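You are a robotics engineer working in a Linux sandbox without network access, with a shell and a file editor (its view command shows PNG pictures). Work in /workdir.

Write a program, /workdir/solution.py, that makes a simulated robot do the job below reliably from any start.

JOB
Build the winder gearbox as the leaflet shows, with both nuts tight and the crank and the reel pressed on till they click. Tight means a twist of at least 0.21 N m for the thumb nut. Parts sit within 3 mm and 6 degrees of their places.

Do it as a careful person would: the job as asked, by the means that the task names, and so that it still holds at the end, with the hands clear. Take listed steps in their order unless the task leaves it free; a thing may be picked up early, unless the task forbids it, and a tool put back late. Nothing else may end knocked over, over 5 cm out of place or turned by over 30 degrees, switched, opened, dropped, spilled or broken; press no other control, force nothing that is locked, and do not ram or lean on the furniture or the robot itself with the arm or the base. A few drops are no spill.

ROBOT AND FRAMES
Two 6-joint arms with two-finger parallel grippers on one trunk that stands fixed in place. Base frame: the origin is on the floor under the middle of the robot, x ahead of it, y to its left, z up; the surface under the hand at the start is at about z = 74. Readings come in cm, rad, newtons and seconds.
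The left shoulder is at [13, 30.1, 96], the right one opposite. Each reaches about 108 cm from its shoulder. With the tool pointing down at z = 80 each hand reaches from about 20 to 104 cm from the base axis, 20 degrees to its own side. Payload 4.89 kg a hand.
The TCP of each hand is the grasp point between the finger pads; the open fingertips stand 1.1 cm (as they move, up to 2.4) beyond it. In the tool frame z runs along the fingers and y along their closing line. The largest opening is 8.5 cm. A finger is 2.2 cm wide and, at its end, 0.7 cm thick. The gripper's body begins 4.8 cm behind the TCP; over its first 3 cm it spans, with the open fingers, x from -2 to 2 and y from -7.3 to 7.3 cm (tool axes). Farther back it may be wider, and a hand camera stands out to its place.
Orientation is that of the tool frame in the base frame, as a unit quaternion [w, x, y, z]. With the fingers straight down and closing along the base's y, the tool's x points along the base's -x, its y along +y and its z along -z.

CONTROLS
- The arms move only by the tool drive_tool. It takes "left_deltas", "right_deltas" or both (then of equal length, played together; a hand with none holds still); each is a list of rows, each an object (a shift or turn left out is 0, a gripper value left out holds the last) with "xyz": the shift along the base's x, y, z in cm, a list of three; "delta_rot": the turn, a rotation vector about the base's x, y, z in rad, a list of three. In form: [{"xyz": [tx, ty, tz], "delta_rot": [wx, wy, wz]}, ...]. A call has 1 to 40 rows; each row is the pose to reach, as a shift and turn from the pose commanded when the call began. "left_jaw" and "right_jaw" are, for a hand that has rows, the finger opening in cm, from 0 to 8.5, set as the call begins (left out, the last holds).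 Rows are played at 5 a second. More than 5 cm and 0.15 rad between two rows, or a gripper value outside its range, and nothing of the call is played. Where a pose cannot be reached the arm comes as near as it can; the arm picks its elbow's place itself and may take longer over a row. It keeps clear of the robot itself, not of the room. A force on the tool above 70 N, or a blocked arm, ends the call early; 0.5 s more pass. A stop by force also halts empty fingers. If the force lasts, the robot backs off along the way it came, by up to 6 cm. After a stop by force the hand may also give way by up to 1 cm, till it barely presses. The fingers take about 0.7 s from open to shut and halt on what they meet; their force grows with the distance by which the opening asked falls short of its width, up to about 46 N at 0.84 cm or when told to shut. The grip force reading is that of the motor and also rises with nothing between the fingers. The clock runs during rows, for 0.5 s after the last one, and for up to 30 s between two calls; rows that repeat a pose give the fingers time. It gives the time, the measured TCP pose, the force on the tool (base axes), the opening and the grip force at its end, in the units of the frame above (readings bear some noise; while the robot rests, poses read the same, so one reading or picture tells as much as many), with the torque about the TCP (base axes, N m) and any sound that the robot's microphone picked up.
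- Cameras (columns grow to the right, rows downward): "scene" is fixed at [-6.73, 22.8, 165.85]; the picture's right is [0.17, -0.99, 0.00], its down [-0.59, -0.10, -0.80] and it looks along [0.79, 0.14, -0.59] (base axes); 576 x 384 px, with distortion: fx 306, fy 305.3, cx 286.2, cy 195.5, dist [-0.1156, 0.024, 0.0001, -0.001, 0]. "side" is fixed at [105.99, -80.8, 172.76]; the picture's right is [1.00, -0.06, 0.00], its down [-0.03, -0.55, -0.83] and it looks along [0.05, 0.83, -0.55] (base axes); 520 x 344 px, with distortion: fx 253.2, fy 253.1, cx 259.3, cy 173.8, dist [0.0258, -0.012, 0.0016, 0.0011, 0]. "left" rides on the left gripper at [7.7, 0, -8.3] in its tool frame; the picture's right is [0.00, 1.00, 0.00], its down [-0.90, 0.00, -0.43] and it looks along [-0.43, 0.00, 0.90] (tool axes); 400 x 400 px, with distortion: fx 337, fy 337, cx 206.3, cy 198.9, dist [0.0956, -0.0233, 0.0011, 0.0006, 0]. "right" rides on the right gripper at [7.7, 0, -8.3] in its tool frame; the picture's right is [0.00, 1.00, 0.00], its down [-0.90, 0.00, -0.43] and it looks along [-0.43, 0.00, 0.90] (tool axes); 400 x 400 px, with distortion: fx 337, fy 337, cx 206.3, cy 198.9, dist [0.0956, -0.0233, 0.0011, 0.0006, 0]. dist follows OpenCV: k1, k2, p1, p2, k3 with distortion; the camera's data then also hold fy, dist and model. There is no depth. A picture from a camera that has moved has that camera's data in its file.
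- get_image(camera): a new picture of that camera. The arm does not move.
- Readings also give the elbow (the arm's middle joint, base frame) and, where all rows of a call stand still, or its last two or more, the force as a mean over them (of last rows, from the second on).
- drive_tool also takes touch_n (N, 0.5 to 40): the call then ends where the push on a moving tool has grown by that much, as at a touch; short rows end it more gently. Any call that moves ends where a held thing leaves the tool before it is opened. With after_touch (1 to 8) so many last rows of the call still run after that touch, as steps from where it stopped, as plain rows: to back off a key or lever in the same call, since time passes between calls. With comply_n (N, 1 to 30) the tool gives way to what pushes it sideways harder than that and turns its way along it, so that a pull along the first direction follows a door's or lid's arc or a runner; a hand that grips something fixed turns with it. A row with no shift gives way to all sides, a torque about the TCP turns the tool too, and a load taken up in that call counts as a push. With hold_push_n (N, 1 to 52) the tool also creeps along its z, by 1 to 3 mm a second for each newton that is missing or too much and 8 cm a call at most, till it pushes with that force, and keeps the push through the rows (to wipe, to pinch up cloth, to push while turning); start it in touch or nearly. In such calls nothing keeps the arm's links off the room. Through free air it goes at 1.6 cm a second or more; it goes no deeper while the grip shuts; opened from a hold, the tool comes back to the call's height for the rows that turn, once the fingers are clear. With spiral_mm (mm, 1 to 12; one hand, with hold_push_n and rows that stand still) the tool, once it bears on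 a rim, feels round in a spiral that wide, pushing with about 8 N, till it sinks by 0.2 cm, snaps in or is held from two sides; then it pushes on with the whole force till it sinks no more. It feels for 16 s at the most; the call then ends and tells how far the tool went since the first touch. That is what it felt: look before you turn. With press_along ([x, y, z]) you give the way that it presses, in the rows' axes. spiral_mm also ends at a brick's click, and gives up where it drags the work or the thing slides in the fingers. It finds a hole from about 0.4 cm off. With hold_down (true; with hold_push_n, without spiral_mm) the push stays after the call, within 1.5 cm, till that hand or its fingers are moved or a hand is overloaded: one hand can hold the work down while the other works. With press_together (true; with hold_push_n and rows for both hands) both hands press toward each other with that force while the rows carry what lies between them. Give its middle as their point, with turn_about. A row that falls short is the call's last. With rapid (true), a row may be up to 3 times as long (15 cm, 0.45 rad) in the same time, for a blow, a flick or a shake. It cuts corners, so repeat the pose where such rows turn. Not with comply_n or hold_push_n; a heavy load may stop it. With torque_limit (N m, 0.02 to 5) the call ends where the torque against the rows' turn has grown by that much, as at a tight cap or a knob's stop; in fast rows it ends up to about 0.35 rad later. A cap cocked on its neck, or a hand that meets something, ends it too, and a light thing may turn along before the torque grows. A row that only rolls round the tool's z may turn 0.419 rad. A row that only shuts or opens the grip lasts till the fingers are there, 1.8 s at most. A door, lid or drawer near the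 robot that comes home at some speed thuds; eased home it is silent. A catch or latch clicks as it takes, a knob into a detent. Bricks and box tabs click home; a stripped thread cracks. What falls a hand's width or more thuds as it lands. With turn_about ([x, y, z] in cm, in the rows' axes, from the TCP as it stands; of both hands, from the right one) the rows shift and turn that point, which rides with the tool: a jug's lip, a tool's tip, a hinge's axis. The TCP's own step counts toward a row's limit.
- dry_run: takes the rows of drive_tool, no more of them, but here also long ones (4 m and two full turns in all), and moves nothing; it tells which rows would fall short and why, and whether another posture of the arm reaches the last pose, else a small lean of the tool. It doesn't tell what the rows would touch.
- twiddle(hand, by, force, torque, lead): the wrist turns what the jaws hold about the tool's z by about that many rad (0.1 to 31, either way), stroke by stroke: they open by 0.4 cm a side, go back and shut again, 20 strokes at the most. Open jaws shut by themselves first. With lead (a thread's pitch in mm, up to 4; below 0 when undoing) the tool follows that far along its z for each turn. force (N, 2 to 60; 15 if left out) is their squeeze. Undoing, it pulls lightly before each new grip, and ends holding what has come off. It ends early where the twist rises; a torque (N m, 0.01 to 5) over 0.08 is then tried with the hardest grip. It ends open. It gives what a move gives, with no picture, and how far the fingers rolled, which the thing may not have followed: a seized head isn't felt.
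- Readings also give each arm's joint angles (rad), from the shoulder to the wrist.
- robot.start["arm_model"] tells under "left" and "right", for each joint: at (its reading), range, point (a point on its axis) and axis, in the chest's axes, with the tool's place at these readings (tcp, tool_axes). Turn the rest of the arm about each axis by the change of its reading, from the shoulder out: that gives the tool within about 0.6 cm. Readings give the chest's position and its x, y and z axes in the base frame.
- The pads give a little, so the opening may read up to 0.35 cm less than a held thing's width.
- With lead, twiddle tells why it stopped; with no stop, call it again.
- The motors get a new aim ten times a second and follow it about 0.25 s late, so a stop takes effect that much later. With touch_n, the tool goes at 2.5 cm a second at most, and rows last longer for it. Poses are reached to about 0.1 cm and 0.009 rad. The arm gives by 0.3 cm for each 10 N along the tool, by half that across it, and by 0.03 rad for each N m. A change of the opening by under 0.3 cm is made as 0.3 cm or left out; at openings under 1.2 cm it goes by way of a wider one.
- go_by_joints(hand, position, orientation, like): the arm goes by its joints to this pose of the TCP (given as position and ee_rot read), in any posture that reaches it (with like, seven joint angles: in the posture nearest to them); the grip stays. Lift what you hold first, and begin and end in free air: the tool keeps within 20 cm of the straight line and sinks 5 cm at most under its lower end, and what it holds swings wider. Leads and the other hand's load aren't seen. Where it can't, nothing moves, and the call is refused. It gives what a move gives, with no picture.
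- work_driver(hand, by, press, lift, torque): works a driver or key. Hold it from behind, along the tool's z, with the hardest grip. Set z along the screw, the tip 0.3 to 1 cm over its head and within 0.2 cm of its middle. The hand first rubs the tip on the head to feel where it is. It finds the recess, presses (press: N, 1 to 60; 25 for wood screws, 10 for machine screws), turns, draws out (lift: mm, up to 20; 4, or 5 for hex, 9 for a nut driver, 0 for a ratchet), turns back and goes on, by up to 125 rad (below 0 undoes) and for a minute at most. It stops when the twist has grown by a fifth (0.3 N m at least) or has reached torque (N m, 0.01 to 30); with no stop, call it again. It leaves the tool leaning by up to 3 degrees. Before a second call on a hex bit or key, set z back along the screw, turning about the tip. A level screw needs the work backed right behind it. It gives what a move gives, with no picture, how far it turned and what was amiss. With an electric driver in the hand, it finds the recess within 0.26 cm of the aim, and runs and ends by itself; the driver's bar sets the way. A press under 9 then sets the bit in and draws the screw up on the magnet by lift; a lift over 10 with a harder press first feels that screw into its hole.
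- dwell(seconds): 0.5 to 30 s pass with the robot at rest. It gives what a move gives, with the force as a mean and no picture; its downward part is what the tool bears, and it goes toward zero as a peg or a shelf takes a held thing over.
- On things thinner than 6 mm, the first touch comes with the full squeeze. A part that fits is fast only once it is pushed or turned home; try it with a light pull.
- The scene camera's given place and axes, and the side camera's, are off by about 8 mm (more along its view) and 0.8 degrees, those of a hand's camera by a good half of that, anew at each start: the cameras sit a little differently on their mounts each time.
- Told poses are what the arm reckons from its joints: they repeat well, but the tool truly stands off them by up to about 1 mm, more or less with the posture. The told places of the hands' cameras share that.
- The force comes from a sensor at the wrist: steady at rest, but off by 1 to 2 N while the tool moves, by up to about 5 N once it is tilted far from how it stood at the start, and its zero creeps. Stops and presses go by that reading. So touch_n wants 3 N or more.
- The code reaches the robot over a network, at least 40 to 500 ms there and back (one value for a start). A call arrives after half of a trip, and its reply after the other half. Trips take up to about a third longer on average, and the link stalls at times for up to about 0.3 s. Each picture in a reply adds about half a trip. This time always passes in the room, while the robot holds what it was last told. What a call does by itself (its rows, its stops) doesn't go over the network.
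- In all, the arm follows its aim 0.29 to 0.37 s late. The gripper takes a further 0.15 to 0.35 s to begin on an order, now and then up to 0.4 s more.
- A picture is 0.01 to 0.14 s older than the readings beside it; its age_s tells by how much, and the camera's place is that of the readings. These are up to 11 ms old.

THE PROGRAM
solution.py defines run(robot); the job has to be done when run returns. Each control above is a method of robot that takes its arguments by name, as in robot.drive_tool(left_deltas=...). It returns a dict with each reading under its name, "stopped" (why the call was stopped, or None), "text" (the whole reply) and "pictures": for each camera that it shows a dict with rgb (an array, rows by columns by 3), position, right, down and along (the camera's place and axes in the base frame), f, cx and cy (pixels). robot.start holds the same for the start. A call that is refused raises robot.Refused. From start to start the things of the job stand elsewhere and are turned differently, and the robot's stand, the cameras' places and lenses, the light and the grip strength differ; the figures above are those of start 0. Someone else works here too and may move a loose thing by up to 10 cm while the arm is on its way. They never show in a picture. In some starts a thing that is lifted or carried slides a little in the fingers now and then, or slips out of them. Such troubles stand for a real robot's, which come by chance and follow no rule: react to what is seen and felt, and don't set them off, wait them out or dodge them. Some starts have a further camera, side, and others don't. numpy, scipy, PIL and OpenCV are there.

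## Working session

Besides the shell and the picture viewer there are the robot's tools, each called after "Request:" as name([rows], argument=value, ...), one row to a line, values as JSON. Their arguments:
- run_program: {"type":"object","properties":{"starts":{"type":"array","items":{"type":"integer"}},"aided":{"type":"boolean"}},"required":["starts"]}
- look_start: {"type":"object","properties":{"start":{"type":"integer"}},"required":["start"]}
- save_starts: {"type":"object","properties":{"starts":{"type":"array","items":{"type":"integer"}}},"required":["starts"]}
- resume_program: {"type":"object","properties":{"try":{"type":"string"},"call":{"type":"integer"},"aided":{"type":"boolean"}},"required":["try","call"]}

Start 0 reads:
time: 0.0
left_position: [38.44, 45.52, 99.75]
left_ee_rot: [-0.001, 0.0, 1.0, -0.001]
left_contact_force: [0.2, 0.3, -0.2]
left_torque: [-0.04, 0.03, 0.0]
left_gripper_width: 8.51
left_gripper_force: 0.1
left_joint angles: [-0.532, -0.436, 0.0, 2.279, 1.841, 1.571, -0.532]
left_elbow: [-9.09, 32.31, 134.51]
right_position: [56.01, 0.8, 109.34]
right_ee_rot: [0.0, 0.0, 1.0, 0.0]
right_contact_force: [-0.1, 0.0, -0.1]
right_torque: [0.0, -0.02, 0.0]
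right_gripper_width: 8.51
right_gripper_force: 0.0
right_joint angles: [0.503, 0.368, 0.0, 1.255, 1.625, 1.571, 0.503]
right_elbow: [19.09, -34.01, 135.59]
chest position: [0.01, -0.0, 96.0]
chest axes: [[1.0, 0.0, 0.0], [0.0, 1.0, 0.0], [0.0, 0.0, 1.0]]
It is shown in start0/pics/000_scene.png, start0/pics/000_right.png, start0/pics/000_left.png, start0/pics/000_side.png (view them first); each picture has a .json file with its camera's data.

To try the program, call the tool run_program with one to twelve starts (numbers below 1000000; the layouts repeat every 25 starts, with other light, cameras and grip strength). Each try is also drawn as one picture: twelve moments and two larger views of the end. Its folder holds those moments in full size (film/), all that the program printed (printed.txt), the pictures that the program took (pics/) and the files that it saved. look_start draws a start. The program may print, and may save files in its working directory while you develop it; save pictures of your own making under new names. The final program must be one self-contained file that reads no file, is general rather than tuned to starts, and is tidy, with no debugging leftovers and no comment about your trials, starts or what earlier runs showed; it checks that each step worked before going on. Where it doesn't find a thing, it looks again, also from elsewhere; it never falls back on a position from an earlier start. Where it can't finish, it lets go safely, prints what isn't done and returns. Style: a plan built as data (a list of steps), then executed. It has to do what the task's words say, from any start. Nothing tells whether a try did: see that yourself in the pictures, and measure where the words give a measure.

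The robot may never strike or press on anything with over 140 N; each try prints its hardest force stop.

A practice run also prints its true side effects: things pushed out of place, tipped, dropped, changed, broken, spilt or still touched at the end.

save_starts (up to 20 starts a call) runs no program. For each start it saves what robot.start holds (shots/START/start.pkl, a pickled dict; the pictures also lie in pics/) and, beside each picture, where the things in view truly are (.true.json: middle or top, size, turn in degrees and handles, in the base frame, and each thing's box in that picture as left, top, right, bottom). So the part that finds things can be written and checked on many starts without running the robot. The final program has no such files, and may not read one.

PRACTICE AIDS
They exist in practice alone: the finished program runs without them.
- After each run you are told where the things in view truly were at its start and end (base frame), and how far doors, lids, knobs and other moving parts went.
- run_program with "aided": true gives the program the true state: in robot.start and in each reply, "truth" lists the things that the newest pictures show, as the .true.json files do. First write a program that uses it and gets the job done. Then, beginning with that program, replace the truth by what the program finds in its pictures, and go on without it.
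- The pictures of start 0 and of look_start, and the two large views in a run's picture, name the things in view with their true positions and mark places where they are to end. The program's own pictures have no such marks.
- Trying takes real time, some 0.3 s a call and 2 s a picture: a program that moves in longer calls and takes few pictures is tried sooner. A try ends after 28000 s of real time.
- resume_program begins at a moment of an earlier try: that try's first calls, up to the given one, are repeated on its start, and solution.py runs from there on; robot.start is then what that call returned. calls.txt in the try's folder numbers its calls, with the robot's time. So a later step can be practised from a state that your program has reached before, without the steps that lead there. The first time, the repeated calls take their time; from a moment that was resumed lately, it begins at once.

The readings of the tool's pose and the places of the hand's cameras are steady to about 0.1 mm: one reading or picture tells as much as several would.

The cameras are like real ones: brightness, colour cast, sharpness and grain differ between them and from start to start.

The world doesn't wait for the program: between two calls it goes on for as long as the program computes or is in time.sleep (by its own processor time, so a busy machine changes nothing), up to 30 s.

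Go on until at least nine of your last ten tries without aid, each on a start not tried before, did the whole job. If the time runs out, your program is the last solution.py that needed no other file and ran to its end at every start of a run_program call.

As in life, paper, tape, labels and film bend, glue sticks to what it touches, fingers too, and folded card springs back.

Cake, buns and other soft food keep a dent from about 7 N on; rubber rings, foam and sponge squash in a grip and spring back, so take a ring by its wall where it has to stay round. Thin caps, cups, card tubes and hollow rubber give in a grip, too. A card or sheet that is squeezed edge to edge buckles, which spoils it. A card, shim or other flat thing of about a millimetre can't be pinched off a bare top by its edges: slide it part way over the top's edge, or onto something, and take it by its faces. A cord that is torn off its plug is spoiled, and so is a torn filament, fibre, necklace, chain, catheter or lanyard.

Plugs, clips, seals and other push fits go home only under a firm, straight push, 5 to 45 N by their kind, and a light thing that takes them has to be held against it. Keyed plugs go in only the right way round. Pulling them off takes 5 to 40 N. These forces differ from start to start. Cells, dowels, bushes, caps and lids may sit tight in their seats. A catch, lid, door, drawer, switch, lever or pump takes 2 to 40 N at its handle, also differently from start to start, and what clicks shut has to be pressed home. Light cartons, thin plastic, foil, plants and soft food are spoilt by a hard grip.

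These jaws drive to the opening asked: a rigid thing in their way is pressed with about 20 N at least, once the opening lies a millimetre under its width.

```bash
cd /workdir; ls -laR . | head -60; cat start0/pics/*.json
```

```text
.:
total 16
drwxr-xr-x  4 agent agent 4096 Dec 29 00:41 .
drwxr-xr-x 22 root  root  4096 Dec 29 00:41 ..
drwxr-xr-x  2 agent agent 4096 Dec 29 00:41 pics
drwxr-xr-x  3 agent agent 4096 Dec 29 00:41 start0

./pics:
total 8
drwxr-xr-x 2 agent agent 4096 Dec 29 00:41 .
drwxr-xr-x 4 agent agent 4096 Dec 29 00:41 ..

./start0:
total 12
drwxr-xr-x 3 agent agent 4096 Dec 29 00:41 .
drwxr-xr-x 4 agent agent 4096 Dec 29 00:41 ..
drwxr-xr-x 2 agent agent 4096 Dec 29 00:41 pics

./start0/pics:
total 1192
drwxr-xr-x 2 agent agent   4096 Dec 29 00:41 .
drwxr-xr-x 3 agent agent   4096 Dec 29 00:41 ..
-rw-r--r-- 1 agent agent    270 Jan  1  1970 000_left.json
-rw-r--r-- 1 agent agent 259002 Jan  1  1970 000_left.png
-rw-r--r-- 1 agent agent    271 Jan  1  1970 000_right.json
-rw-r--r-- 1 agent agent 217222 Jan  1  1970 000_right.png
-rw-r--r-- 1 agent agent    272 Jan  1  1970 000_scene.json
-rw-r--r-- 1 agent agent 426037 Jan  1  1970 000_scene.png
-rw-r--r-- 1 agent agent    274 Jan  1  1970 000_side.json
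-rw-r--r-- 1 agent agent 282584 Jan  1  1970 000_side.png
{"position": [30.77, 45.58, 108.07], "right": [-0.0, 1.0, -0.0016], "down": [0.9029, 0.0008, 0.4299], "along": [0.4299, -0.0014, -0.9029], "f": 337.0, "cx": 206.3, "cy": 198.9, "fy": 337.0, "dist": [0.0956, -0.0233, 0.0011, 0.0006, 0], "model": "radial", "age_s": 0.102}{"position": [48.26, 0.8, 117.64], "right": [-0.0001, 1.0, -0.0003], "down": [0.9025, 0.0003, 0.4306], "along": [0.4306, -0.0002, -0.9025], "f": 337.0, "cx": 206.3, "cy": 198.9, "fy": 337.0, "dist": [0.0956, -0.0233, 0.0011, 0.0006, 0], "model": "radial", "age_s": 0.084}{"position": [-6.73, 22.8, 165.85], "right": [0.1689, -0.9856, 0.0], "down": [-0.5863, -0.1004, -0.8039], "along": [0.7923, 0.1357, -0.5948], "f": 306.0, "cx": 286.2, "cy": 195.5, "fy": 305.3, "dist": [-0.1156, 0.024, 0.0001, -0.001, 0], "model": "radial", "age_s": 0.081}{"position": [105.99, -80.8, 172.76], "right": [0.9985, -0.0553, 0.0], "down": [-0.0306, -0.5516, -0.8335], "along": [0.0461, 0.8322, -0.5525], "f": 253.2, "cx": 259.3, "cy": 173.8, "fy": 253.1, "dist": [0.0258, -0.012, 0.0016, 0.0011, 0], "model": "radial", "age_s": 0.092}
```

View /workdir/start0/pics/000_scene.png

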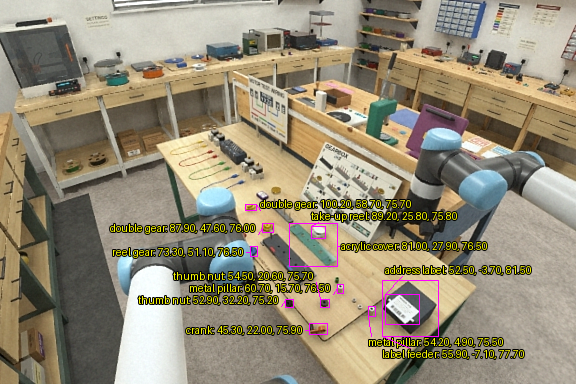

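View /workdir/start0/pics/000_right.png

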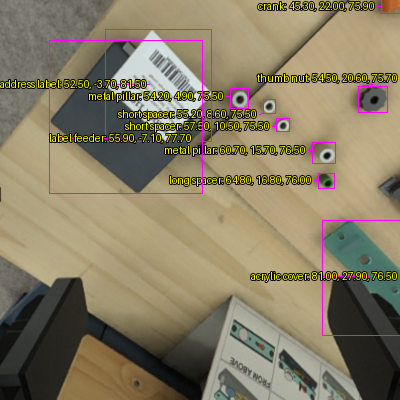

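View /workdir/start0/pics/000_left.png

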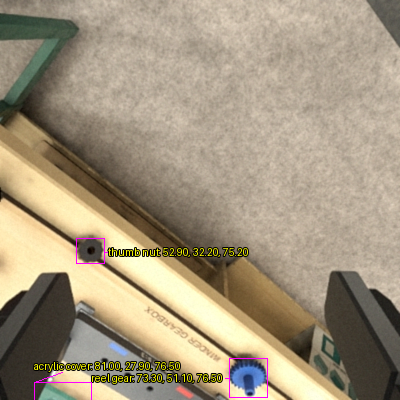

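View /workdir/start0/pics/000_side.png

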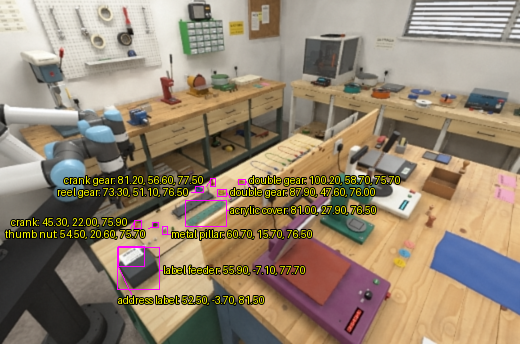

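Request:
save_starts(starts=[0,1,2,3,4,5,6,7,8,9,10,11,12,13,14,15,16,17,18,19])

```text
shots/0: start.pkl, pics/000_scene.true.json, pics/000_right.true.json, pics/000_left.true.json, pics/000_side.true.json
shots/1: start.pkl, pics/000_scene.true.json, pics/000_right.true.json, pics/000_left.true.json, pics/000_side.true.json
shots/2: start.pkl, pics/000_scene.true.json, pics/000_right.true.json, pics/000_left.true.json, pics/000_side.true.json
shots/3: start.pkl, pics/000_scene.true.json, pics/000_right.true.json, pics/000_left.true.json, pics/000_side.true.json
shots/4: start.pkl, pics/000_scene.true.json, pics/000_right.true.json, pics/000_left.true.json, pics/000_side.true.json
shots/5: start.pkl, pics/000_scene.true.json, pics/000_right.true.json, pics/000_left.true.json, pics/000_side.true.json
shots/6: start.pkl, pics/000_scene.true.json, pics/000_right.true.json, pics/000_left.true.json, pics/000_side.true.json
shots/7: start.pkl, pics/000_scene.true.json, pics/000_right.true.json, pics/000_left.true.json, pics/000_side.true.json
shots/8: start.pkl, pics/000_scene.true.json, pics/000_right.true.json, pics/000_left.true.json, pics/000_side.true.json
shots/9: start.pkl, pics/000_scene.true.json, pics/000_right.true.json, pics/000_left.true.json, pics/000_side.true.json
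shots/10: start.pkl, pics/000_scene.true.json, pics/000_right.true.json, pics/000_left.true.json, pics/000_side.true.json
shots/11: start.pkl, pics/000_scene.true.json, pics/000_right.true.json, pics/000_left.true.json, pics/000_side.true.json
shots/12: start.pkl, pics/000_scene.true.json, pics/000_right.true.json, pics/000_left.true.json, pics/000_side.true.json
shots/13: start.pkl, pics/000_scene.true.json, pics/000_right.true.json, pics/000_left.true.json, pics/000_side.true.json
shots/14: start.pkl, pics/000_scene.true.json, pics/000_right.true.json, pics/000_left.true.json, pics/000_side.true.json
shots/15: start.pkl, pics/000_scene.true.json, pics/000_right.true.json, pics/000_left.true.json, pics/000_side.true.json
shots/16: start.pkl, pics/000_scene.true.json, pics/000_right.true.json, pics/000_left.true.json, pics/000_side.true.json
shots/17: start.pkl, pics/000_scene.true.json, pics/000_right.true.json, pics/000_left.true.json, pics/000_side.true.json
shots/18: start.pkl, pics/000_scene.true.json, pics/000_right.true.json, pics/000_left.true.json, pics/000_side.true.json
shots/19: start.pkl, pics/000_scene.true.json, pics/000_right.true.json, pics/000_left.true.json, pics/000_side.true.json
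```

Request:
save_starts(starts=[20,21,22,23,24])

```text
shots/20: start.pkl, pics/000_scene.true.json, pics/000_right.true.json, pics/000_left.true.json, pics/000_side.true.json
shots/21: start.pkl, pics/000_scene.true.json, pics/000_right.true.json, pics/000_left.true.json, pics/000_side.true.json
shots/22: start.pkl, pics/000_scene.true.json, pics/000_right.true.json, pics/000_left.true.json, pics/000_side.true.json
shots/23: start.pkl, pics/000_scene.true.json, pics/000_right.true.json, pics/000_left.true.json, pics/000_side.true.json
shots/24: start.pkl, pics/000_scene.true.json, pics/000_right.true.json, pics/000_left.true.json, pics/000_side.true.json
```

```bash
cd /workdir; nproc; free -g; python3 -V; python3 -c "import cv2,scipy,numpy;print(cv2.__version__,scipy.__version__,numpy.__version__)"; pip list 2>/dev/null | head -50; ls shots/0 shots/0/pics; cat shots/0/pics/000_scene.true.json; python3 -c "
import pickle
d=pickle.load(open('shots/0/start.pkl','rb'))
for k,v in d.items():
    if k=='pictures':
        for c,p in v.items(): print(c,{kk:(vv if kk!='rgb' else vv.shape) for kk,vv in p.items()})
    else: print(k,repr(v))
"
```

```text
2
               total        used        free      shared  buff/cache   available
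Mem:               3           0           3           0           0           3
Swap:              0           0           0
Python 3.13.15
4.12.0 1.16.1 2.3.5
shots/0:
pics
start.pkl

shots/0/pics:
000_left.json
000_left.png
000_left.true.json
000_right.json
000_right.png
000_right.true.json
000_scene.json
000_scene.png
000_scene.true.json
000_side.json
000_side.png
000_side.true.json
{"time_s": 0.0, "things": [{"name": "crank gear", "centre": [81.2, 56.6, 77.5], "size": [3.2, 3.1, 5.1], "yaw": 162.0, "tilt": 0, "foot_top_z": [75.0, 80.1]}, {"name": "short spacer", "centre": [57.5, 10.5, 75.5], "size": [1.4, 1.4, 1.0], "yaw": -35.0, "tilt": 0, "foot_top_z": [75.0, 76.0]}, {"name": "long spacer", "centre": [64.8, 16.8, 76.0], "size": [1.4, 1.4, 2.0], "yaw": 104.0, "tilt": 0, "foot_top_z": [75.0, 77.0]}, {"name": "double gear", "centre": [87.9, 47.6, 76.0], "size": [5.1, 5.1, 2.0], "yaw": -70.0, "tilt": 0, "foot_top_z": [75.0, 77.0], "box": [262, 223, 273, 232]}, {"name": "double gear", "centre": [100.2, 58.7, 75.7], "size": [5.1, 5.1, 2.0], "yaw": -79.0, "tilt": 16, "foot_top_z": [73.7, 77.6], "box": [245, 204, 256, 210]}, {"name": "reel gear", "centre": [73.3, 51.1, 76.5], "size": [5.1, 5.1, 3.1], "yaw": -157.0, "tilt": 0, "foot_top_z": [75.0, 78.1], "box": [250, 246, 257, 256]}, {"name": "short spacer", "centre": [55.2, 8.6, 75.5], "size": [1.4, 1.4, 1.0], "yaw": -20.0, "tilt": 0, "foot_top_z": [75.0, 76.0]}, {"name": "metal pillar", "centre": [60.7, 15.7, 76.5], "size": [1.8, 1.8, 3.1], "yaw": -59.0, "tilt": 0, "foot_top_z": [75.0, 78.1], "box": [337, 284, 343, 293]}, {"name": "metal pillar", "centre": [54.2, 4.9, 75.5], "size": [1.8, 1.8, 3.1], "yaw": 18.0, "tilt": 0, "foot_top_z": [74.0, 77.1], "box": [368, 306, 375, 316]}, {"name": "acrylic cover", "centre": [81.0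, 27.9, 76.5], "size": [25.0, 5.2, 0.6], "yaw": -135.0, "tilt": 0, "foot_top_z": [76.2, 76.8], "box": [289, 223, 337, 266]}, {"name": "thumb nut", "centre": [52.9, 32.2, 75.2], "size": [2.8, 2.8, 1.5], "yaw": 38.0, "tilt": 50, "foot_top_z": [73.5, 76.9], "box": [285, 299, 293, 307]}, {"name": "thumb nut", "centre": [54.5, 20.6, 75.7], "size": [2.8, 2.8, 1.5], "yaw": 120.0, "tilt": 0, "foot_top_z": [75.0, 76.5], "box": [320, 299, 329, 307]}, {"name": "crank", "centre": [45.3, 22.0, 75.9], "size": [5.0, 2.2, 3.0], "yaw": 105.0, "tilt": 86, "foot_top_z": [74.2, 77.6], "box": [309, 323, 327, 334]}, {"name": "take-up reel", "centre": [89.2, 25.8, 75.8], "size": [5.2, 5.2, 2.2], "yaw": 49.0, "tilt": 16, "foot_top_z": [73.9, 77.6], "box": [311, 226, 325, 238]}, {"name": "address label", "centre": [52.5, -3.7, 81.5], "size": [8.0, 7.0, 0.0], "yaw": -135.0, "tilt": 0, "foot_top_z": [81.5, 81.6], "box": [385, 294, 419, 324]}, {"name": "label feeder", "centre": [55.9, -7.1, 77.7], "size": [12.0, 11.8, 7.5], "yaw": -135.0, "tilt": 0, "foot_top_z": [74.0, 81.5], "box": [382, 280, 438, 336]}]}stopped None
text 'time: 0.0\nleft_position: [38.44, 45.52, 99.75]\nleft_ee_rot: [-0.001, 0.0, 1.0, -0.001]\nleft_contact_force: [0.2, 0.3, -0.2]\nleft_torque: [-0.04, 0.03, 0.0]\nleft_gripper_width: 8.51\nleft_gripper_force: 0.1\nleft_joint angles: [-0.532, -0.436, 0.0, 2.279, 1.841, 1.571, -0.532]\nleft_elbow: [-9.09, 32.31, 134.51]\nright_position: [56.01, 0.8, 109.34]\nright_ee_rot: [0.0, 0.0, 1.0, 0.0]\nright_contact_force: [-0.1, 0.0, -0.1]\nright_torque: [0.0, -0.02, 0.0]\nright_gripper_width: 8.51\nright_gripper_force: 0.0\nright_joint angles: [0.503, 0.368, 0.0, 1.255, 1.625, 1.571, 0.503]\nright_elbow: [19.09, -34.01, 135.59]\nchest position: [0.01, -0.0, 96.0]\nchest axes: [[1.0, 0.0,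 0.0], [0.0, 1.0, 0.0], [0.0, 0.0, 1.0]]'
time 0.0
left_position [38.44, 45.52, 99.75]
left_ee_rot [-0.001, 0.0, 1.0, -0.001]
left_contact_force [0.2, 0.3, -0.2]
left_torque [-0.04, 0.03, 0.0]
left_gripper_width 8.51
left_gripper_force 0.1
left_joint angles [-0.532, -0.436, 0.0, 2.279, 1.841, 1.571, -0.532]
left_elbow [-9.09, 32.31, 134.51]
right_position [56.01, 0.8, 109.34]
right_ee_rot [0.0, 0.0, 1.0, 0.0]
right_contact_force [-0.1, 0.0, -0.1]
right_torque [0.0, -0.02, 0.0]
right_gripper_width 8.51
right_gripper_force 0.0
right_joint angles [0.503, 0.368, 0.0, 1.255, 1.625, 1.571, 0.503]
right_elbow [19.09, -34.01, 135.59]
chest position [0.01, -0.0, 96.0]
chest axes [[1.0, 0.0, 0.0], [0.0, 1.0, 0.0], [0.0, 0.0, 1.0]]
scene {'position': array([ -6.73,  22.8 , 165.85]), 'right': array([ 0.1689, -0.9856,  0.    ]), 'down': array([-0.5863, -0.1004, -0.8039]), 'along': array([ 0.7923,  0.1357, -0.5948]), 'f': 306.0, 'cx': 286.2, 'cy': 195.5, 'fy': 305.3, 'dist': array([-1.156e-01,  2.400e-02,  1.000e-04, -1.000e-03,  0.000e+00]), 'model': 'radial', 'age_s': 0.081, 'rgb': (384, 576, 3)}
right {'position': array([ 48.26,   0.8 , 117.64]), 'right': array([-1.e-04,  1.e+00, -3.e-04]), 'down': array([9.025e-01, 3.000e-04, 4.306e-01]), 'along': array([ 4.306e-01, -2.000e-04, -9.025e-01]), 'f': 337.0, 'cx': 206.3, 'cy': 198.9, 'fy': 337.0, 'dist': array([ 0.0956, -0.0233,  0.0011,  0.0006,  0.    ]), 'model': 'radial', 'age_s': 0.084, 'rgb': (400, 400, 3)}
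left {'position': array([ 30.77,  45.58, 108.07]), 'right': array([-0.    ,  1.    , -0.0016]), 'down': array([9.029e-01, 8.000e-04, 4.299e-01]), 'along': array([ 0.4299, -0.0014, -0.9029]), 'f': 337.0, 'cx': 206.3, 'cy': 198.9, 'fy': 337.0, 'dist': array([ 0.0956, -0.0233,  0.0011,  0.0006,  0.    ]), 'model': 'radial', 'age_s': 0.102, 'rgb': (400, 400, 3)}
side {'position': array([105.99, -80.8 , 172.76]), 'right': array([ 0.9985, -0.0553,  0.    ]), 'down': array([-0.0306, -0.5516, -0.8335]), 'along': array([ 0.0461,  0.8322, -0.5525]), 'f': 253.2, 'cx': 259.3, 'cy': 173.8, 'fy': 253.1, 'dist': array([ 0.0258, -0.012 ,  0.0016,  0.0011,  0.    ]), 'model': 'radial', 'age_s': 0.092, 'rgb': (344, 520, 3)}
arm_model {'left': {'at': [-0.53163, -0.43686, 0.00017, 2.28027, 1.84202, 1.57027, -0.53145], 'range': [[-2.96706, 2.96706], [-1.65806, 1.95477], [0.0, 0.0], [0.03491, 2.86234], [-1.15192, 4.76475], [-2.96706, 2.96706], [-3.05433, 3.05433]], 'point': [[6.0, 42.0, 0.0], [13.0, 30.11, 0.0], [13.0, 30.11, 0.0], [-9.15, 32.28, 38.51], [23.39, 51.42, 27.96], [29.83, 40.47, 27.96], [38.44, 45.53, 17.94]], 'axis': [[0.0, 0.0, -1.0], [-0.507, 0.8619, 0.0], [0.0, 0.0, 0.0], [-0.507, 0.8619, 0.0], [0.507, -0.8619, 0.0], [0.8619, 0.507, -0.0014], [0.0009, 0.0011, 1.0]], 'slides': [False, False, False, False, False, False, False], 'tcp': [38.43, 45.52, 3.74], 'tool_axes': [[-1.0, -0.0002, 0.0009], [-0.0002, 1.0, -0.0011], [-0.0009, -0.0011, -1.0]]}, 'right': {'at': [0.50283, 0.36861, 0.0, 1.25559, 1.6242, 1.57062, 0.50265], 'range': [[-2.96706, 2.96706], [-1.65806, 1.95477], [0.0, 0.0], [0.03491, 2.86234], [-1.15192, 4.76475], [-2.96706, 2.96706], [-3.05433, 3.05433]], 'point': [[6.0, -42.0, 0.0], [-0.65, -29.91, 0.0], [-0.65, -29.91, 0.0], [19.08, -34.01, 39.65], [53.38, -15.14,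 37.55], [47.26, -4.01, 37.55], [56.02, 0.81, 27.55]], 'axis': [[0.0, 0.0, 1.0], [-0.482, 0.8762, 0.0], [0.0, 0.0, 0.0], [-0.482, 0.8762, 0.0], [0.482, -0.8762, 0.0], [-0.8762, -0.482, 0.0], [-0.0001, 0.0002, -1.0]], 'slides': [False, False, False, False, False, False, False], 'tcp': [56.02, 0.81, 13.35], 'tool_axes': [[-1.0, -0.0002, 0.0001], [-0.0002, 1.0, 0.0002], [-0.0001, 0.0002, -1.0]]}}
```

```bash
cd /workdir; mkdir -p dev; cat > dev/mont.py <<'E'
import cv2,numpy as np,sys
def mont(files,cols,out,scale=1,labels=None,size=None):
    ims=[]
    for i,f in enumerate(files):
        im=cv2.imread(f) if isinstance(f,str) else f
        if im is None: im=np.zeros((100,100,3),np.uint8)
        if scale!=1: im=cv2.resize(im,None,fx=scale,fy=scale,interpolation=cv2.INTER_CUBIC if scale>1 else cv2.INTER_AREA)
        im=im.copy()
        if labels: cv2.putText(im,str(labels[i]),(3,14),0,0.5,(0,0,255),1)
        ims.append(im)
    h=max(i.shape[0] for i in ims);w=max(i.shape[1] for i in ims)
    rows=(len(ims)+cols-1)//cols
    o=np.zeros((rows*h,cols*w,3),np.uint8)
    for i,im in enumerate(ims):
        o[(i//cols)*h:(i//cols)*h+im.shape[0],(i%cols)*w:(i%cols)*w+im.shape[1]]=im
    cv2.imwrite(out,o)
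if __name__=='__main__':
    mont(sys.argv[4:],int(sys.argv[2]),sys.argv[1],float(sys.argv[3]),[f.split('/')[-1] for f in sys.argv[4:]])
E
python3 -c "
import sys;sys.path.insert(0,'dev')
from mont import *
mont([f'shots/{i}/pics/000_scene.png' for i in range(12)],3,'dev/a.png',labels=range(12))
mont([f'shots/{i}/pics/000_scene.png' for i in range(12,25)],3,'dev/b.png',labels=range(12,25))
import json,glob
for i in range(25):
    th={}
    for f in glob.glob(f'shots/{i}/pics/*.true.json'):
        for t in json.load(open(f))['things']:
            th[(t['name'],tuple(t['centre']))]=t
    print('---',i)
    if i<6:
      for k in sorted(th): t=th[k];print(' ',t['name'],t['centre'],t['size'],t['yaw'],t['tilt'])
    else: print([k[0] for k in sorted(th)])
"
```

```text
--- 0
  acrylic cover [81.0, 27.9, 76.5] [25.0, 5.2, 0.6] -135.0 0
  address label [52.5, -3.7, 81.5] [8.0, 7.0, 0.0] -135.0 0
  crank [45.3, 22.0, 75.9] [5.0, 2.2, 3.0] 105.0 86
  crank gear [81.2, 56.6, 77.5] [3.2, 3.1, 5.1] 162.0 0
  double gear [87.9, 47.6, 76.0] [5.1, 5.1, 2.0] -70.0 0
  double gear [100.2, 58.7, 75.7] [5.1, 5.1, 2.0] -79.0 16
  label feeder [55.9, -7.1, 77.7] [12.0, 11.8, 7.5] -135.0 0
  long spacer [64.8, 16.8, 76.0] [1.4, 1.4, 2.0] 104.0 0
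  metal pillar [54.2, 4.9, 75.5] [1.8, 1.8, 3.1] 18.0 0
  metal pillar [60.7, 15.7, 76.5] [1.8, 1.8, 3.1] -59.0 0
  reel gear [73.3, 51.1, 76.5] [5.1, 5.1, 3.1] -157.0 0
  short spacer [55.2, 8.6, 75.5] [1.4, 1.4, 1.0] -20.0 0
  short spacer [57.5, 10.5, 75.5] [1.4, 1.4, 1.0] -35.0 0
  take-up reel [89.2, 25.8, 75.8] [5.2, 5.2, 2.2] 49.0 16
  thumb nut [52.9, 32.2, 75.2] [2.8, 2.8, 1.5] 38.0 50
  thumb nut [54.5, 20.6, 75.7] [2.8, 2.8, 1.5] 120.0 0
--- 1
  acrylic cover [81.0, 20.9, 76.5] [25.0, 5.2, 0.6] -135.0 0
  address label [52.5, -10.8, 81.5] [8.0, 7.0, 0.0] -135.0 0
  crank [44.2, 17.4, 75.4] [5.0, 2.2, 3.0] -147.0 102
  crank gear [90.3, 62.1, 76.9] [3.2, 3.1, 5.1] -117.0 20
  double gear [75.9, 48.8, 75.7] [5.1, 5.1, 2.0] -26.0 16
  double gear [94.2, 42.6, 76.0] [5.1, 5.1, 2.0] 3.0 0
  gearbox base [72.5, 29.3, 78.6] [25.0, 7.0, 7.2] -135.0 0
  label feeder [55.9, -14.2, 77.7] [12.0, 11.8, 7.5] -135.0 0
  metal pillar [43.1, 11.0, 76.5] [1.8, 1.8, 3.1] 122.0 0
  metal pillar [56.2, 16.5, 76.5] [1.8, 1.8, 3.1] -125.0 0
  reel gear [84.9, 55.5, 76.5] [5.1, 5.1, 3.1] 117.0 0
  short spacer [48.9, 5.1, 75.5] [1.4, 1.4, 1.0] -121.0 0
  short spacer [52.6, 17.7, 75.5] [1.4, 1.4, 1.0] -75.0 0
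  take-up reel [61.7, 1.8, 76.1] [5.2, 5.2, 2.2] 138.0 0
  thumb nut [54.6, -0.4, 75.7] [2.8, 2.8, 1.5] 141.0 0
  thumb nut [57.3, 25.7, 75.7] [2.8, 2.8, 1.5] 29.0 0
--- 2
  acrylic cover [72.0, -42.5, 76.5] [25.0, 5.2, 0.6] -180.0 0
  crank [48.0, -26.8, 75.9] [5.0, 2.2, 3.0] 68.0 94
  crank gear [93.4, -18.3, 76.9] [3.2, 3.1, 5.1] -54.0 20
  double gear [84.6, -21.4, 76.0] [5.1, 5.1, 2.0] 8.0 0
  double gear [102.6, -20.8, 76.0] [5.1, 5.1, 2.0] -86.0 0
  long spacer [73.0, -19.7, 75.0] [1.4, 1.4, 2.0] 173.0 0
  metal pillar [38.8, -25.4, 76.5] [1.8, 1.8, 3.1] 35.0 0
  metal pillar [45.6, -38.9, 76.5] [1.8, 1.8, 3.1] 60.0 0
  reel gear [104.9, -27.8, 76.5] [5.1, 5.1, 3.1] -12.0 0
  short spacer [55.7, -21.4, 75.5] [1.4, 1.4, 1.0] 14.0 0
  steel axle [89.2, -44.0, 77.5] [0.8, 0.8, 5.0] -180.0 0
  steel axle [93.2, -44.0, 77.5] [0.8, 0.8, 5.0] -180.0 0
  steel axle [97.2, -44.0, 77.5] [0.8, 0.8, 5.0] -180.0 0
  take-up reel [52.8, -52.8, 75.1] [5.2, 5.2, 2.2] 147.0 0
  thumb nut [37.3, -29.9, 75.3] [2.8, 2.8, 1.5] 52.0 55
  thumb nut [53.4, -38.8, 75.7] [2.8, 2.8, 1.5] -53.0 0
--- 3
  acrylic cover [81.0, 20.9, 76.5] [25.0, 5.2, 0.6] -135.0 0
  address label [52.5, -10.8, 81.5] [8.0, 7.0, 0.0] -135.0 0
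  crank [53.1, -2.3, 75.0] [5.0, 2.2, 3.0] 10.0 119
  crank gear [83.7, 40.7, 77.5] [3.2, 3.1, 5.1] -77.0 0
  double gear [90.5, 38.5, 76.0] [5.1, 5.1, 2.0] 40.0 0
  double gear [98.0, 53.6, 75.7] [5.1, 5.1, 2.0] -42.0 17
  metal pillar [44.2, 6.1, 74.9] [1.8, 1.8, 3.1] 132.0 90
  metal pillar [53.3, 6.6, 76.5] [1.8, 1.8, 3.1] 8.0 0
  reel gear [85.3, 58.7, 76.2] [5.1, 5.1, 3.1] -2.0 15
  short spacer [67.3, 34.4, 75.5] [1.4, 1.4, 1.0] 17.0 0
  steel axle [97.0, 34.8, 77.5] [0.8, 0.8, 5.0] -135.0 0
  steel axle [99.8, 37.6, 77.5] [0.8, 0.8, 5.0] -135.0 0
  steel axle [102.7, 40.4, 77.5] [0.8, 0.8, 5.0] -135.0 0
  take-up reel [70.9, 3.3, 76.1] [5.2, 5.2, 2.2] 90.0 0
  thumb nut [59.3, 31.4, 75.2] [2.8, 2.8, 1.5] -179.0 53
  thumb nut [72.1, 38.5, 75.7] [2.8, 2.8, 1.5] 10.0 0
--- 4
  acrylic cover [81.0, 20.9, 76.5] [25.0, 5.2, 0.6] -135.0 0
  crank gear [98.6, 49.8, 77.5] [3.2, 3.1, 5.1] -19.0 0
  double gear [92.8, 41.2, 76.0] [5.1, 5.1, 2.0] -91.0 0
  double gear [95.7, 56.1, 75.7] [5.1, 5.1, 2.0] 36.0 16
  long spacer [55.2, 1.0, 76.0] [1.4, 1.4, 2.0] 94.0 0
  metal pillar [44.9, 9.5, 76.5] [1.8, 1.8, 3.1] 89.0 0
  metal pillar [63.5, 30.4, 76.5] [1.8, 1.8, 3.1] 169.0 0
  reel gear [88.6, 49.3, 76.5] [5.1, 5.1, 3.1] 118.0 0
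  short spacer [54.1, 20.7, 75.5] [1.4, 1.4, 1.0] 118.0 0
  short spacer [55.9, 17.2, 75.5] [1.4, 1.4, 1.0] 95.0 0
  steel axle [94.2, 32.0, 77.5] [0.8, 0.8, 5.0] -135.0 0
  steel axle [97.0, 34.8, 77.5] [0.8, 0.8, 5.0] -135.0 0
  steel axle [99.8, 37.6, 77.5] [0.8, 0.8, 5.0] -135.0 0
  steel axle [102.7, 40.4, 77.5] [0.8, 0.8, 5.0] -135.0 0
  thumb nut [52.7, 12.8, 75.7] [2.8, 2.8, 1.5] -173.0 0
  thumb nut [67.9, 35.1, 75.7] [2.8, 2.8, 1.5] -140.0 0
--- 5
  acrylic cover [81.0, 20.9, 76.5] [25.0, 5.2, 0.6] -135.0 0
  crank [56.5, 15.0, 75.9] [5.0, 2.2, 3.0] -121.0 94
  crank gear [93.2, 59.9, 76.9] [3.2, 3.1, 5.1] 3.0 20
  double gear [72.7, 45.2, 75.7] [5.1, 5.1, 2.0] -173.0 17
  double gear [99.8, 48.1, 76.0] [5.1, 5.1, 2.0] 124.0 0
  long spacer [46.2, 6.4, 75.0] [1.4, 1.4, 2.0] 34.0 0
  metal pillar [57.3, 30.2, 75.5] [1.8, 1.8, 3.1] 81.0 0
  metal pillar [61.1, 10.3, 76.5] [1.8, 1.8, 3.1] 56.0 0
  reel gear [80.1, 52.7, 76.3] [5.1, 5.1, 3.1] 38.0 19
  short spacer [44.2, 9.8, 75.5] [1.4, 1.4, 1.0] -163.0 0
  short spacer [54.6, 3.3, 75.5] [1.4, 1.4, 1.0] 97.0 0
  steel axle [94.2, 32.0, 77.5] [0.8, 0.8, 5.0] -135.0 0
  steel axle [97.0, 34.8, 77.5] [0.8, 0.8, 5.0] -135.0 0
  steel axle [99.8, 37.6, 77.5] [0.8, 0.8, 5.0] -135.0 0
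  thumb nut [47.0, 19.5, 75.0] [2.8, 2.8, 1.5] -73.0 17
  thumb nut [52.0, 6.2, 75.7] [2.8, 2.8, 1.5] -126.0 0
--- 6
['acrylic cover', 'crank', 'crank gear', 'double gear', 'double gear', 'long spacer', 'metal pillar', 'metal pillar', 'reel gear', 'short spacer', 'short spacer', 'steel axle', 'steel axle', 'take-up reel', 'thumb nut', 'thumb nut']
--- 7
['acrylic cover', 'crank', 'crank gear', 'double gear', 'double gear', 'long spacer', 'metal pillar', 'metal pillar', 'reel gear', 'short spacer', 'short spacer', 'steel axle', 'steel axle', 'steel axle', 'thumb nut', 'thumb nut']
--- 8
['acrylic cover', 'address label', 'crank', 'crank gear', 'double gear', 'double gear', 'label feeder', 'long spacer', 'metal pillar', 'metal pillar', 'reel gear', 'short spacer', 'short spacer', 'take-up reel', 'thumb nut', 'thumb nut']
--- 9
['acrylic cover', 'address label', 'crank', 'crank gear', 'double gear', 'double gear', 'gearbox base', 'label feeder', 'long spacer', 'metal pillar', 'metal pillar', 'reel gear', 'short spacer', 'take-up reel', 'thumb nut', 'thumb nut']
--- 10
['acrylic cover', 'address label', 'crank', 'crank gear', 'double gear', 'double gear', 'long spacer', 'metal pillar', 'metal pillar', 'reel gear', 'short spacer', 'short spacer', 'steel axle', 'take-up reel', 'thumb nut', 'thumb nut']
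--- 11
['acrylic cover', 'crank', 'crank gear', 'double gear', 'double gear', 'long spacer', 'metal pillar', 'metal pillar', 'reel gear', 'short spacer', 'steel axle', 'steel axle', 'steel axle', 'take-up reel', 'thumb nut', 'thumb nut']
--- 12
['acrylic cover', 'crank', 'crank gear', 'double gear', 'double gear', 'long spacer', 'metal pillar', 'metal pillar', 'reel gear', 'short spacer', 'short spacer', 'steel axle', 'steel axle', 'take-up reel', 'thumb nut', 'thumb nut']
--- 13
['acrylic cover', 'crank gear', 'double gear', 'double gear', 'long spacer', 'metal pillar', 'metal pillar', 'reel gear', 'short spacer', 'short spacer', 'steel axle', 'steel axle', 'steel axle', 'steel axle', 'thumb nut', 'thumb nut']
--- 14
['acrylic cover', 'crank gear', 'double gear', 'double gear', 'long spacer', 'metal pillar', 'metal pillar', 'reel gear', 'short spacer', 'short spacer', 'steel axle', 'steel axle', 'steel axle', 'steel axle', 'thumb nut', 'thumb nut']
--- 15
['acrylic cover', 'crank', 'crank gear', 'double gear', 'double gear', 'long spacer', 'metal pillar', 'metal pillar', 'reel gear', 'short spacer', 'short spacer', 'steel axle', 'steel axle', 'take-up reel', 'thumb nut', 'thumb nut']
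--- 16
['acrylic cover', 'crank gear', 'double gear', 'double gear', 'long spacer', 'metal pillar', 'metal pillar', 'reel gear', 'short spacer', 'short spacer', 'steel axle', 'steel axle', 'steel axle', 'steel axle', 'thumb nut', 'thumb nut']
--- 17
['acrylic cover', 'crank gear', 'double gear', 'double gear', 'long spacer', 'metal pillar', 'metal pillar', 'reel gear', 'short spacer', 'short spacer', 'steel axle', 'steel axle', 'steel axle', 'steel axle', 'thumb nut', 'thumb nut']
--- 18
['acrylic cover', 'address label', 'crank', 'crank gear', 'double gear', 'double gear', 'long spacer', 'metal pillar', 'metal pillar', 'reel gear', 'short spacer', 'short spacer', 'steel axle', 'take-up reel', 'thumb nut', 'thumb nut']
--- 19
['acrylic cover', 'address label', 'crank', 'crank gear', 'double gear', 'double gear', 'label feeder', 'long spacer', 'metal pillar', 'metal pillar', 'reel gear', 'short spacer', 'short spacer', 'take-up reel', 'thumb nut', 'thumb nut']
--- 20
['acrylic cover', 'crank gear', 'double gear', 'double gear', 'long spacer', 'metal pillar', 'metal pillar', 'reel gear', 'short spacer', 'short spacer', 'steel axle', 'steel axle', 'steel axle', 'steel axle', 'thumb nut', 'thumb nut']
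--- 21
['acrylic cover', 'address label', 'crank', 'crank gear', 'double gear', 'double gear', 'long spacer', 'metal pillar', 'metal pillar', 'reel gear', 'short spacer', 'steel axle', 'steel axle', 'take-up reel', 'thumb nut', 'thumb nut']
--- 22
['acrylic cover', 'crank', 'crank gear', 'double gear', 'double gear', 'long spacer', 'metal pillar', 'metal pillar', 'reel gear', 'short spacer', 'steel axle', 'steel axle', 'steel axle', 'steel axle', 'thumb nut', 'thumb nut']
--- 23
['acrylic cover', 'crank', 'crank gear', 'double gear', 'double gear', 'long spacer', 'metal pillar', 'metal pillar', 'reel gear', 'short spacer', 'short spacer', 'steel axle', 'steel axle', 'steel axle', 'thumb nut', 'thumb nut']
--- 24
['acrylic cover', 'crank gear', 'double gear', 'double gear', 'long spacer', 'metal pillar', 'metal pillar', 'reel gear', 'short spacer', 'short spacer', 'steel axle', 'steel axle', 'steel axle', 'steel axle', 'thumb nut', 'thumb nut']
```

View /workdir/dev/a.png

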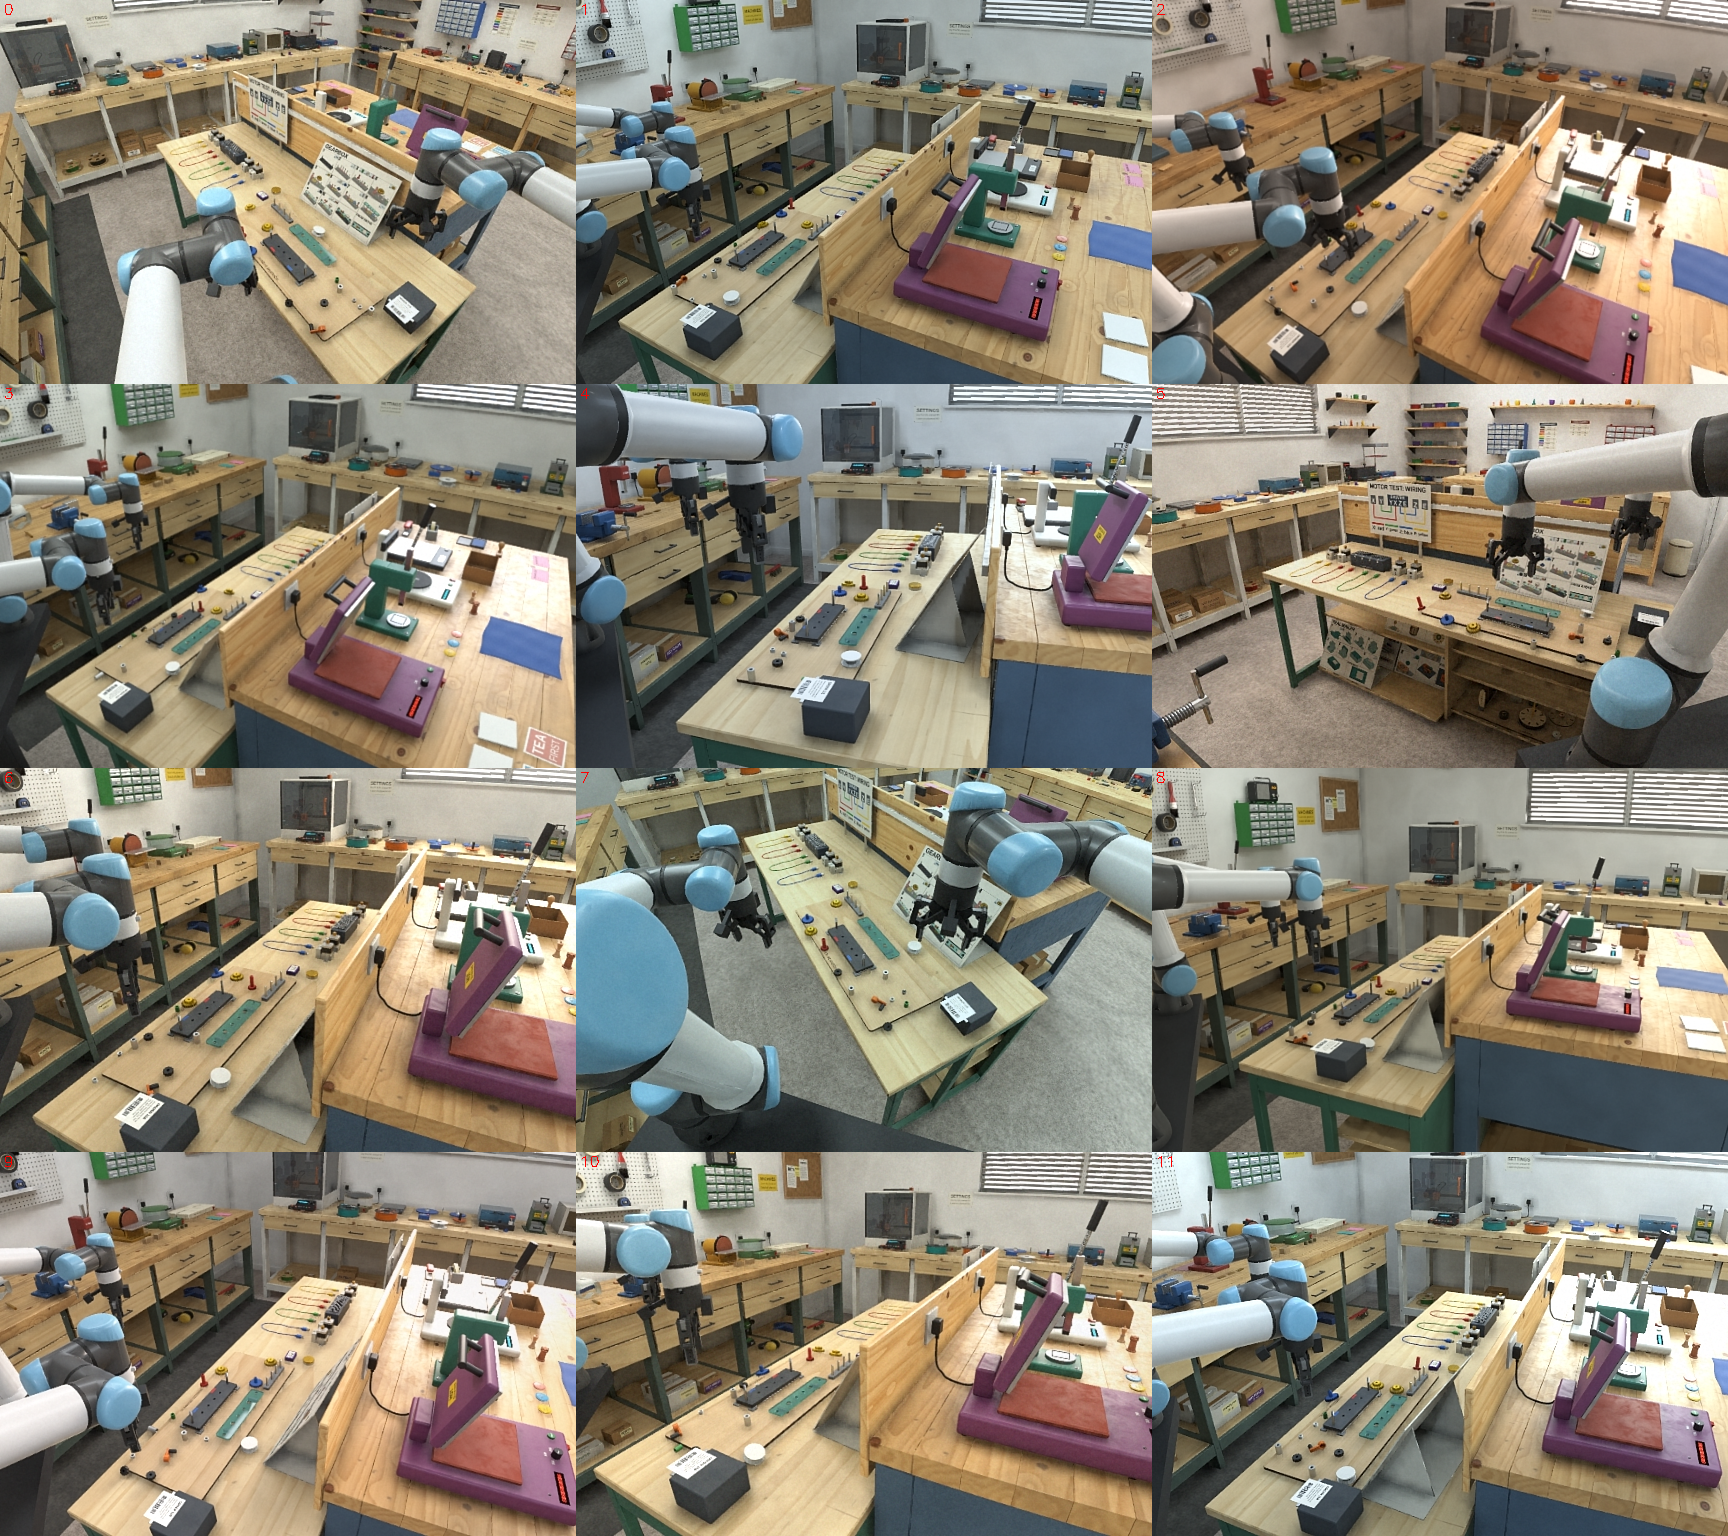

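Request:
look_start(start=1)

```text
time: 0.0
left_position: [44.42, 55.39, 99.76]
left_ee_rot: [0.0, 0.001, 1.0, 0.0]
left_contact_force: [-0.1, 0.1, 0.0]
left_torque: [-0.01, -0.01, 0.0]
left_gripper_width: 8.53
left_gripper_force: 0.0
left_joint angles: [-0.67, -0.197, 0.0, 2.124, 1.929, 1.571, -0.672]
left_elbow: [-0.09, 36.28, 137.72]
right_position: [55.97, 3.04, 103.62]
right_ee_rot: [0.0, 0.0, 1.0, 0.0]
right_contact_force: [0.0, -0.1, 0.1]
right_torque: [0.01, 0.0, 0.0]
right_gripper_width: 8.53
right_gripper_force: 0.2
right_joint angles: [0.532, 0.421, 0.0, 1.33, 1.751, 1.571, 0.534]
right_elbow: [20.6, -32.6, 134.81]
chest position: [-0.01, -0.0, 96.03]
chest axes: [[1.0, 0.0, 0.0], [0.0, 1.0, 0.0], [0.0, 0.0, 1.0]]
pictures: runs/003_start1/pics/000_scene.png, runs/003_start1/pics/000_right.png, runs/003_start1/pics/000_left.png, runs/003_start1/pics/000_side.png
```

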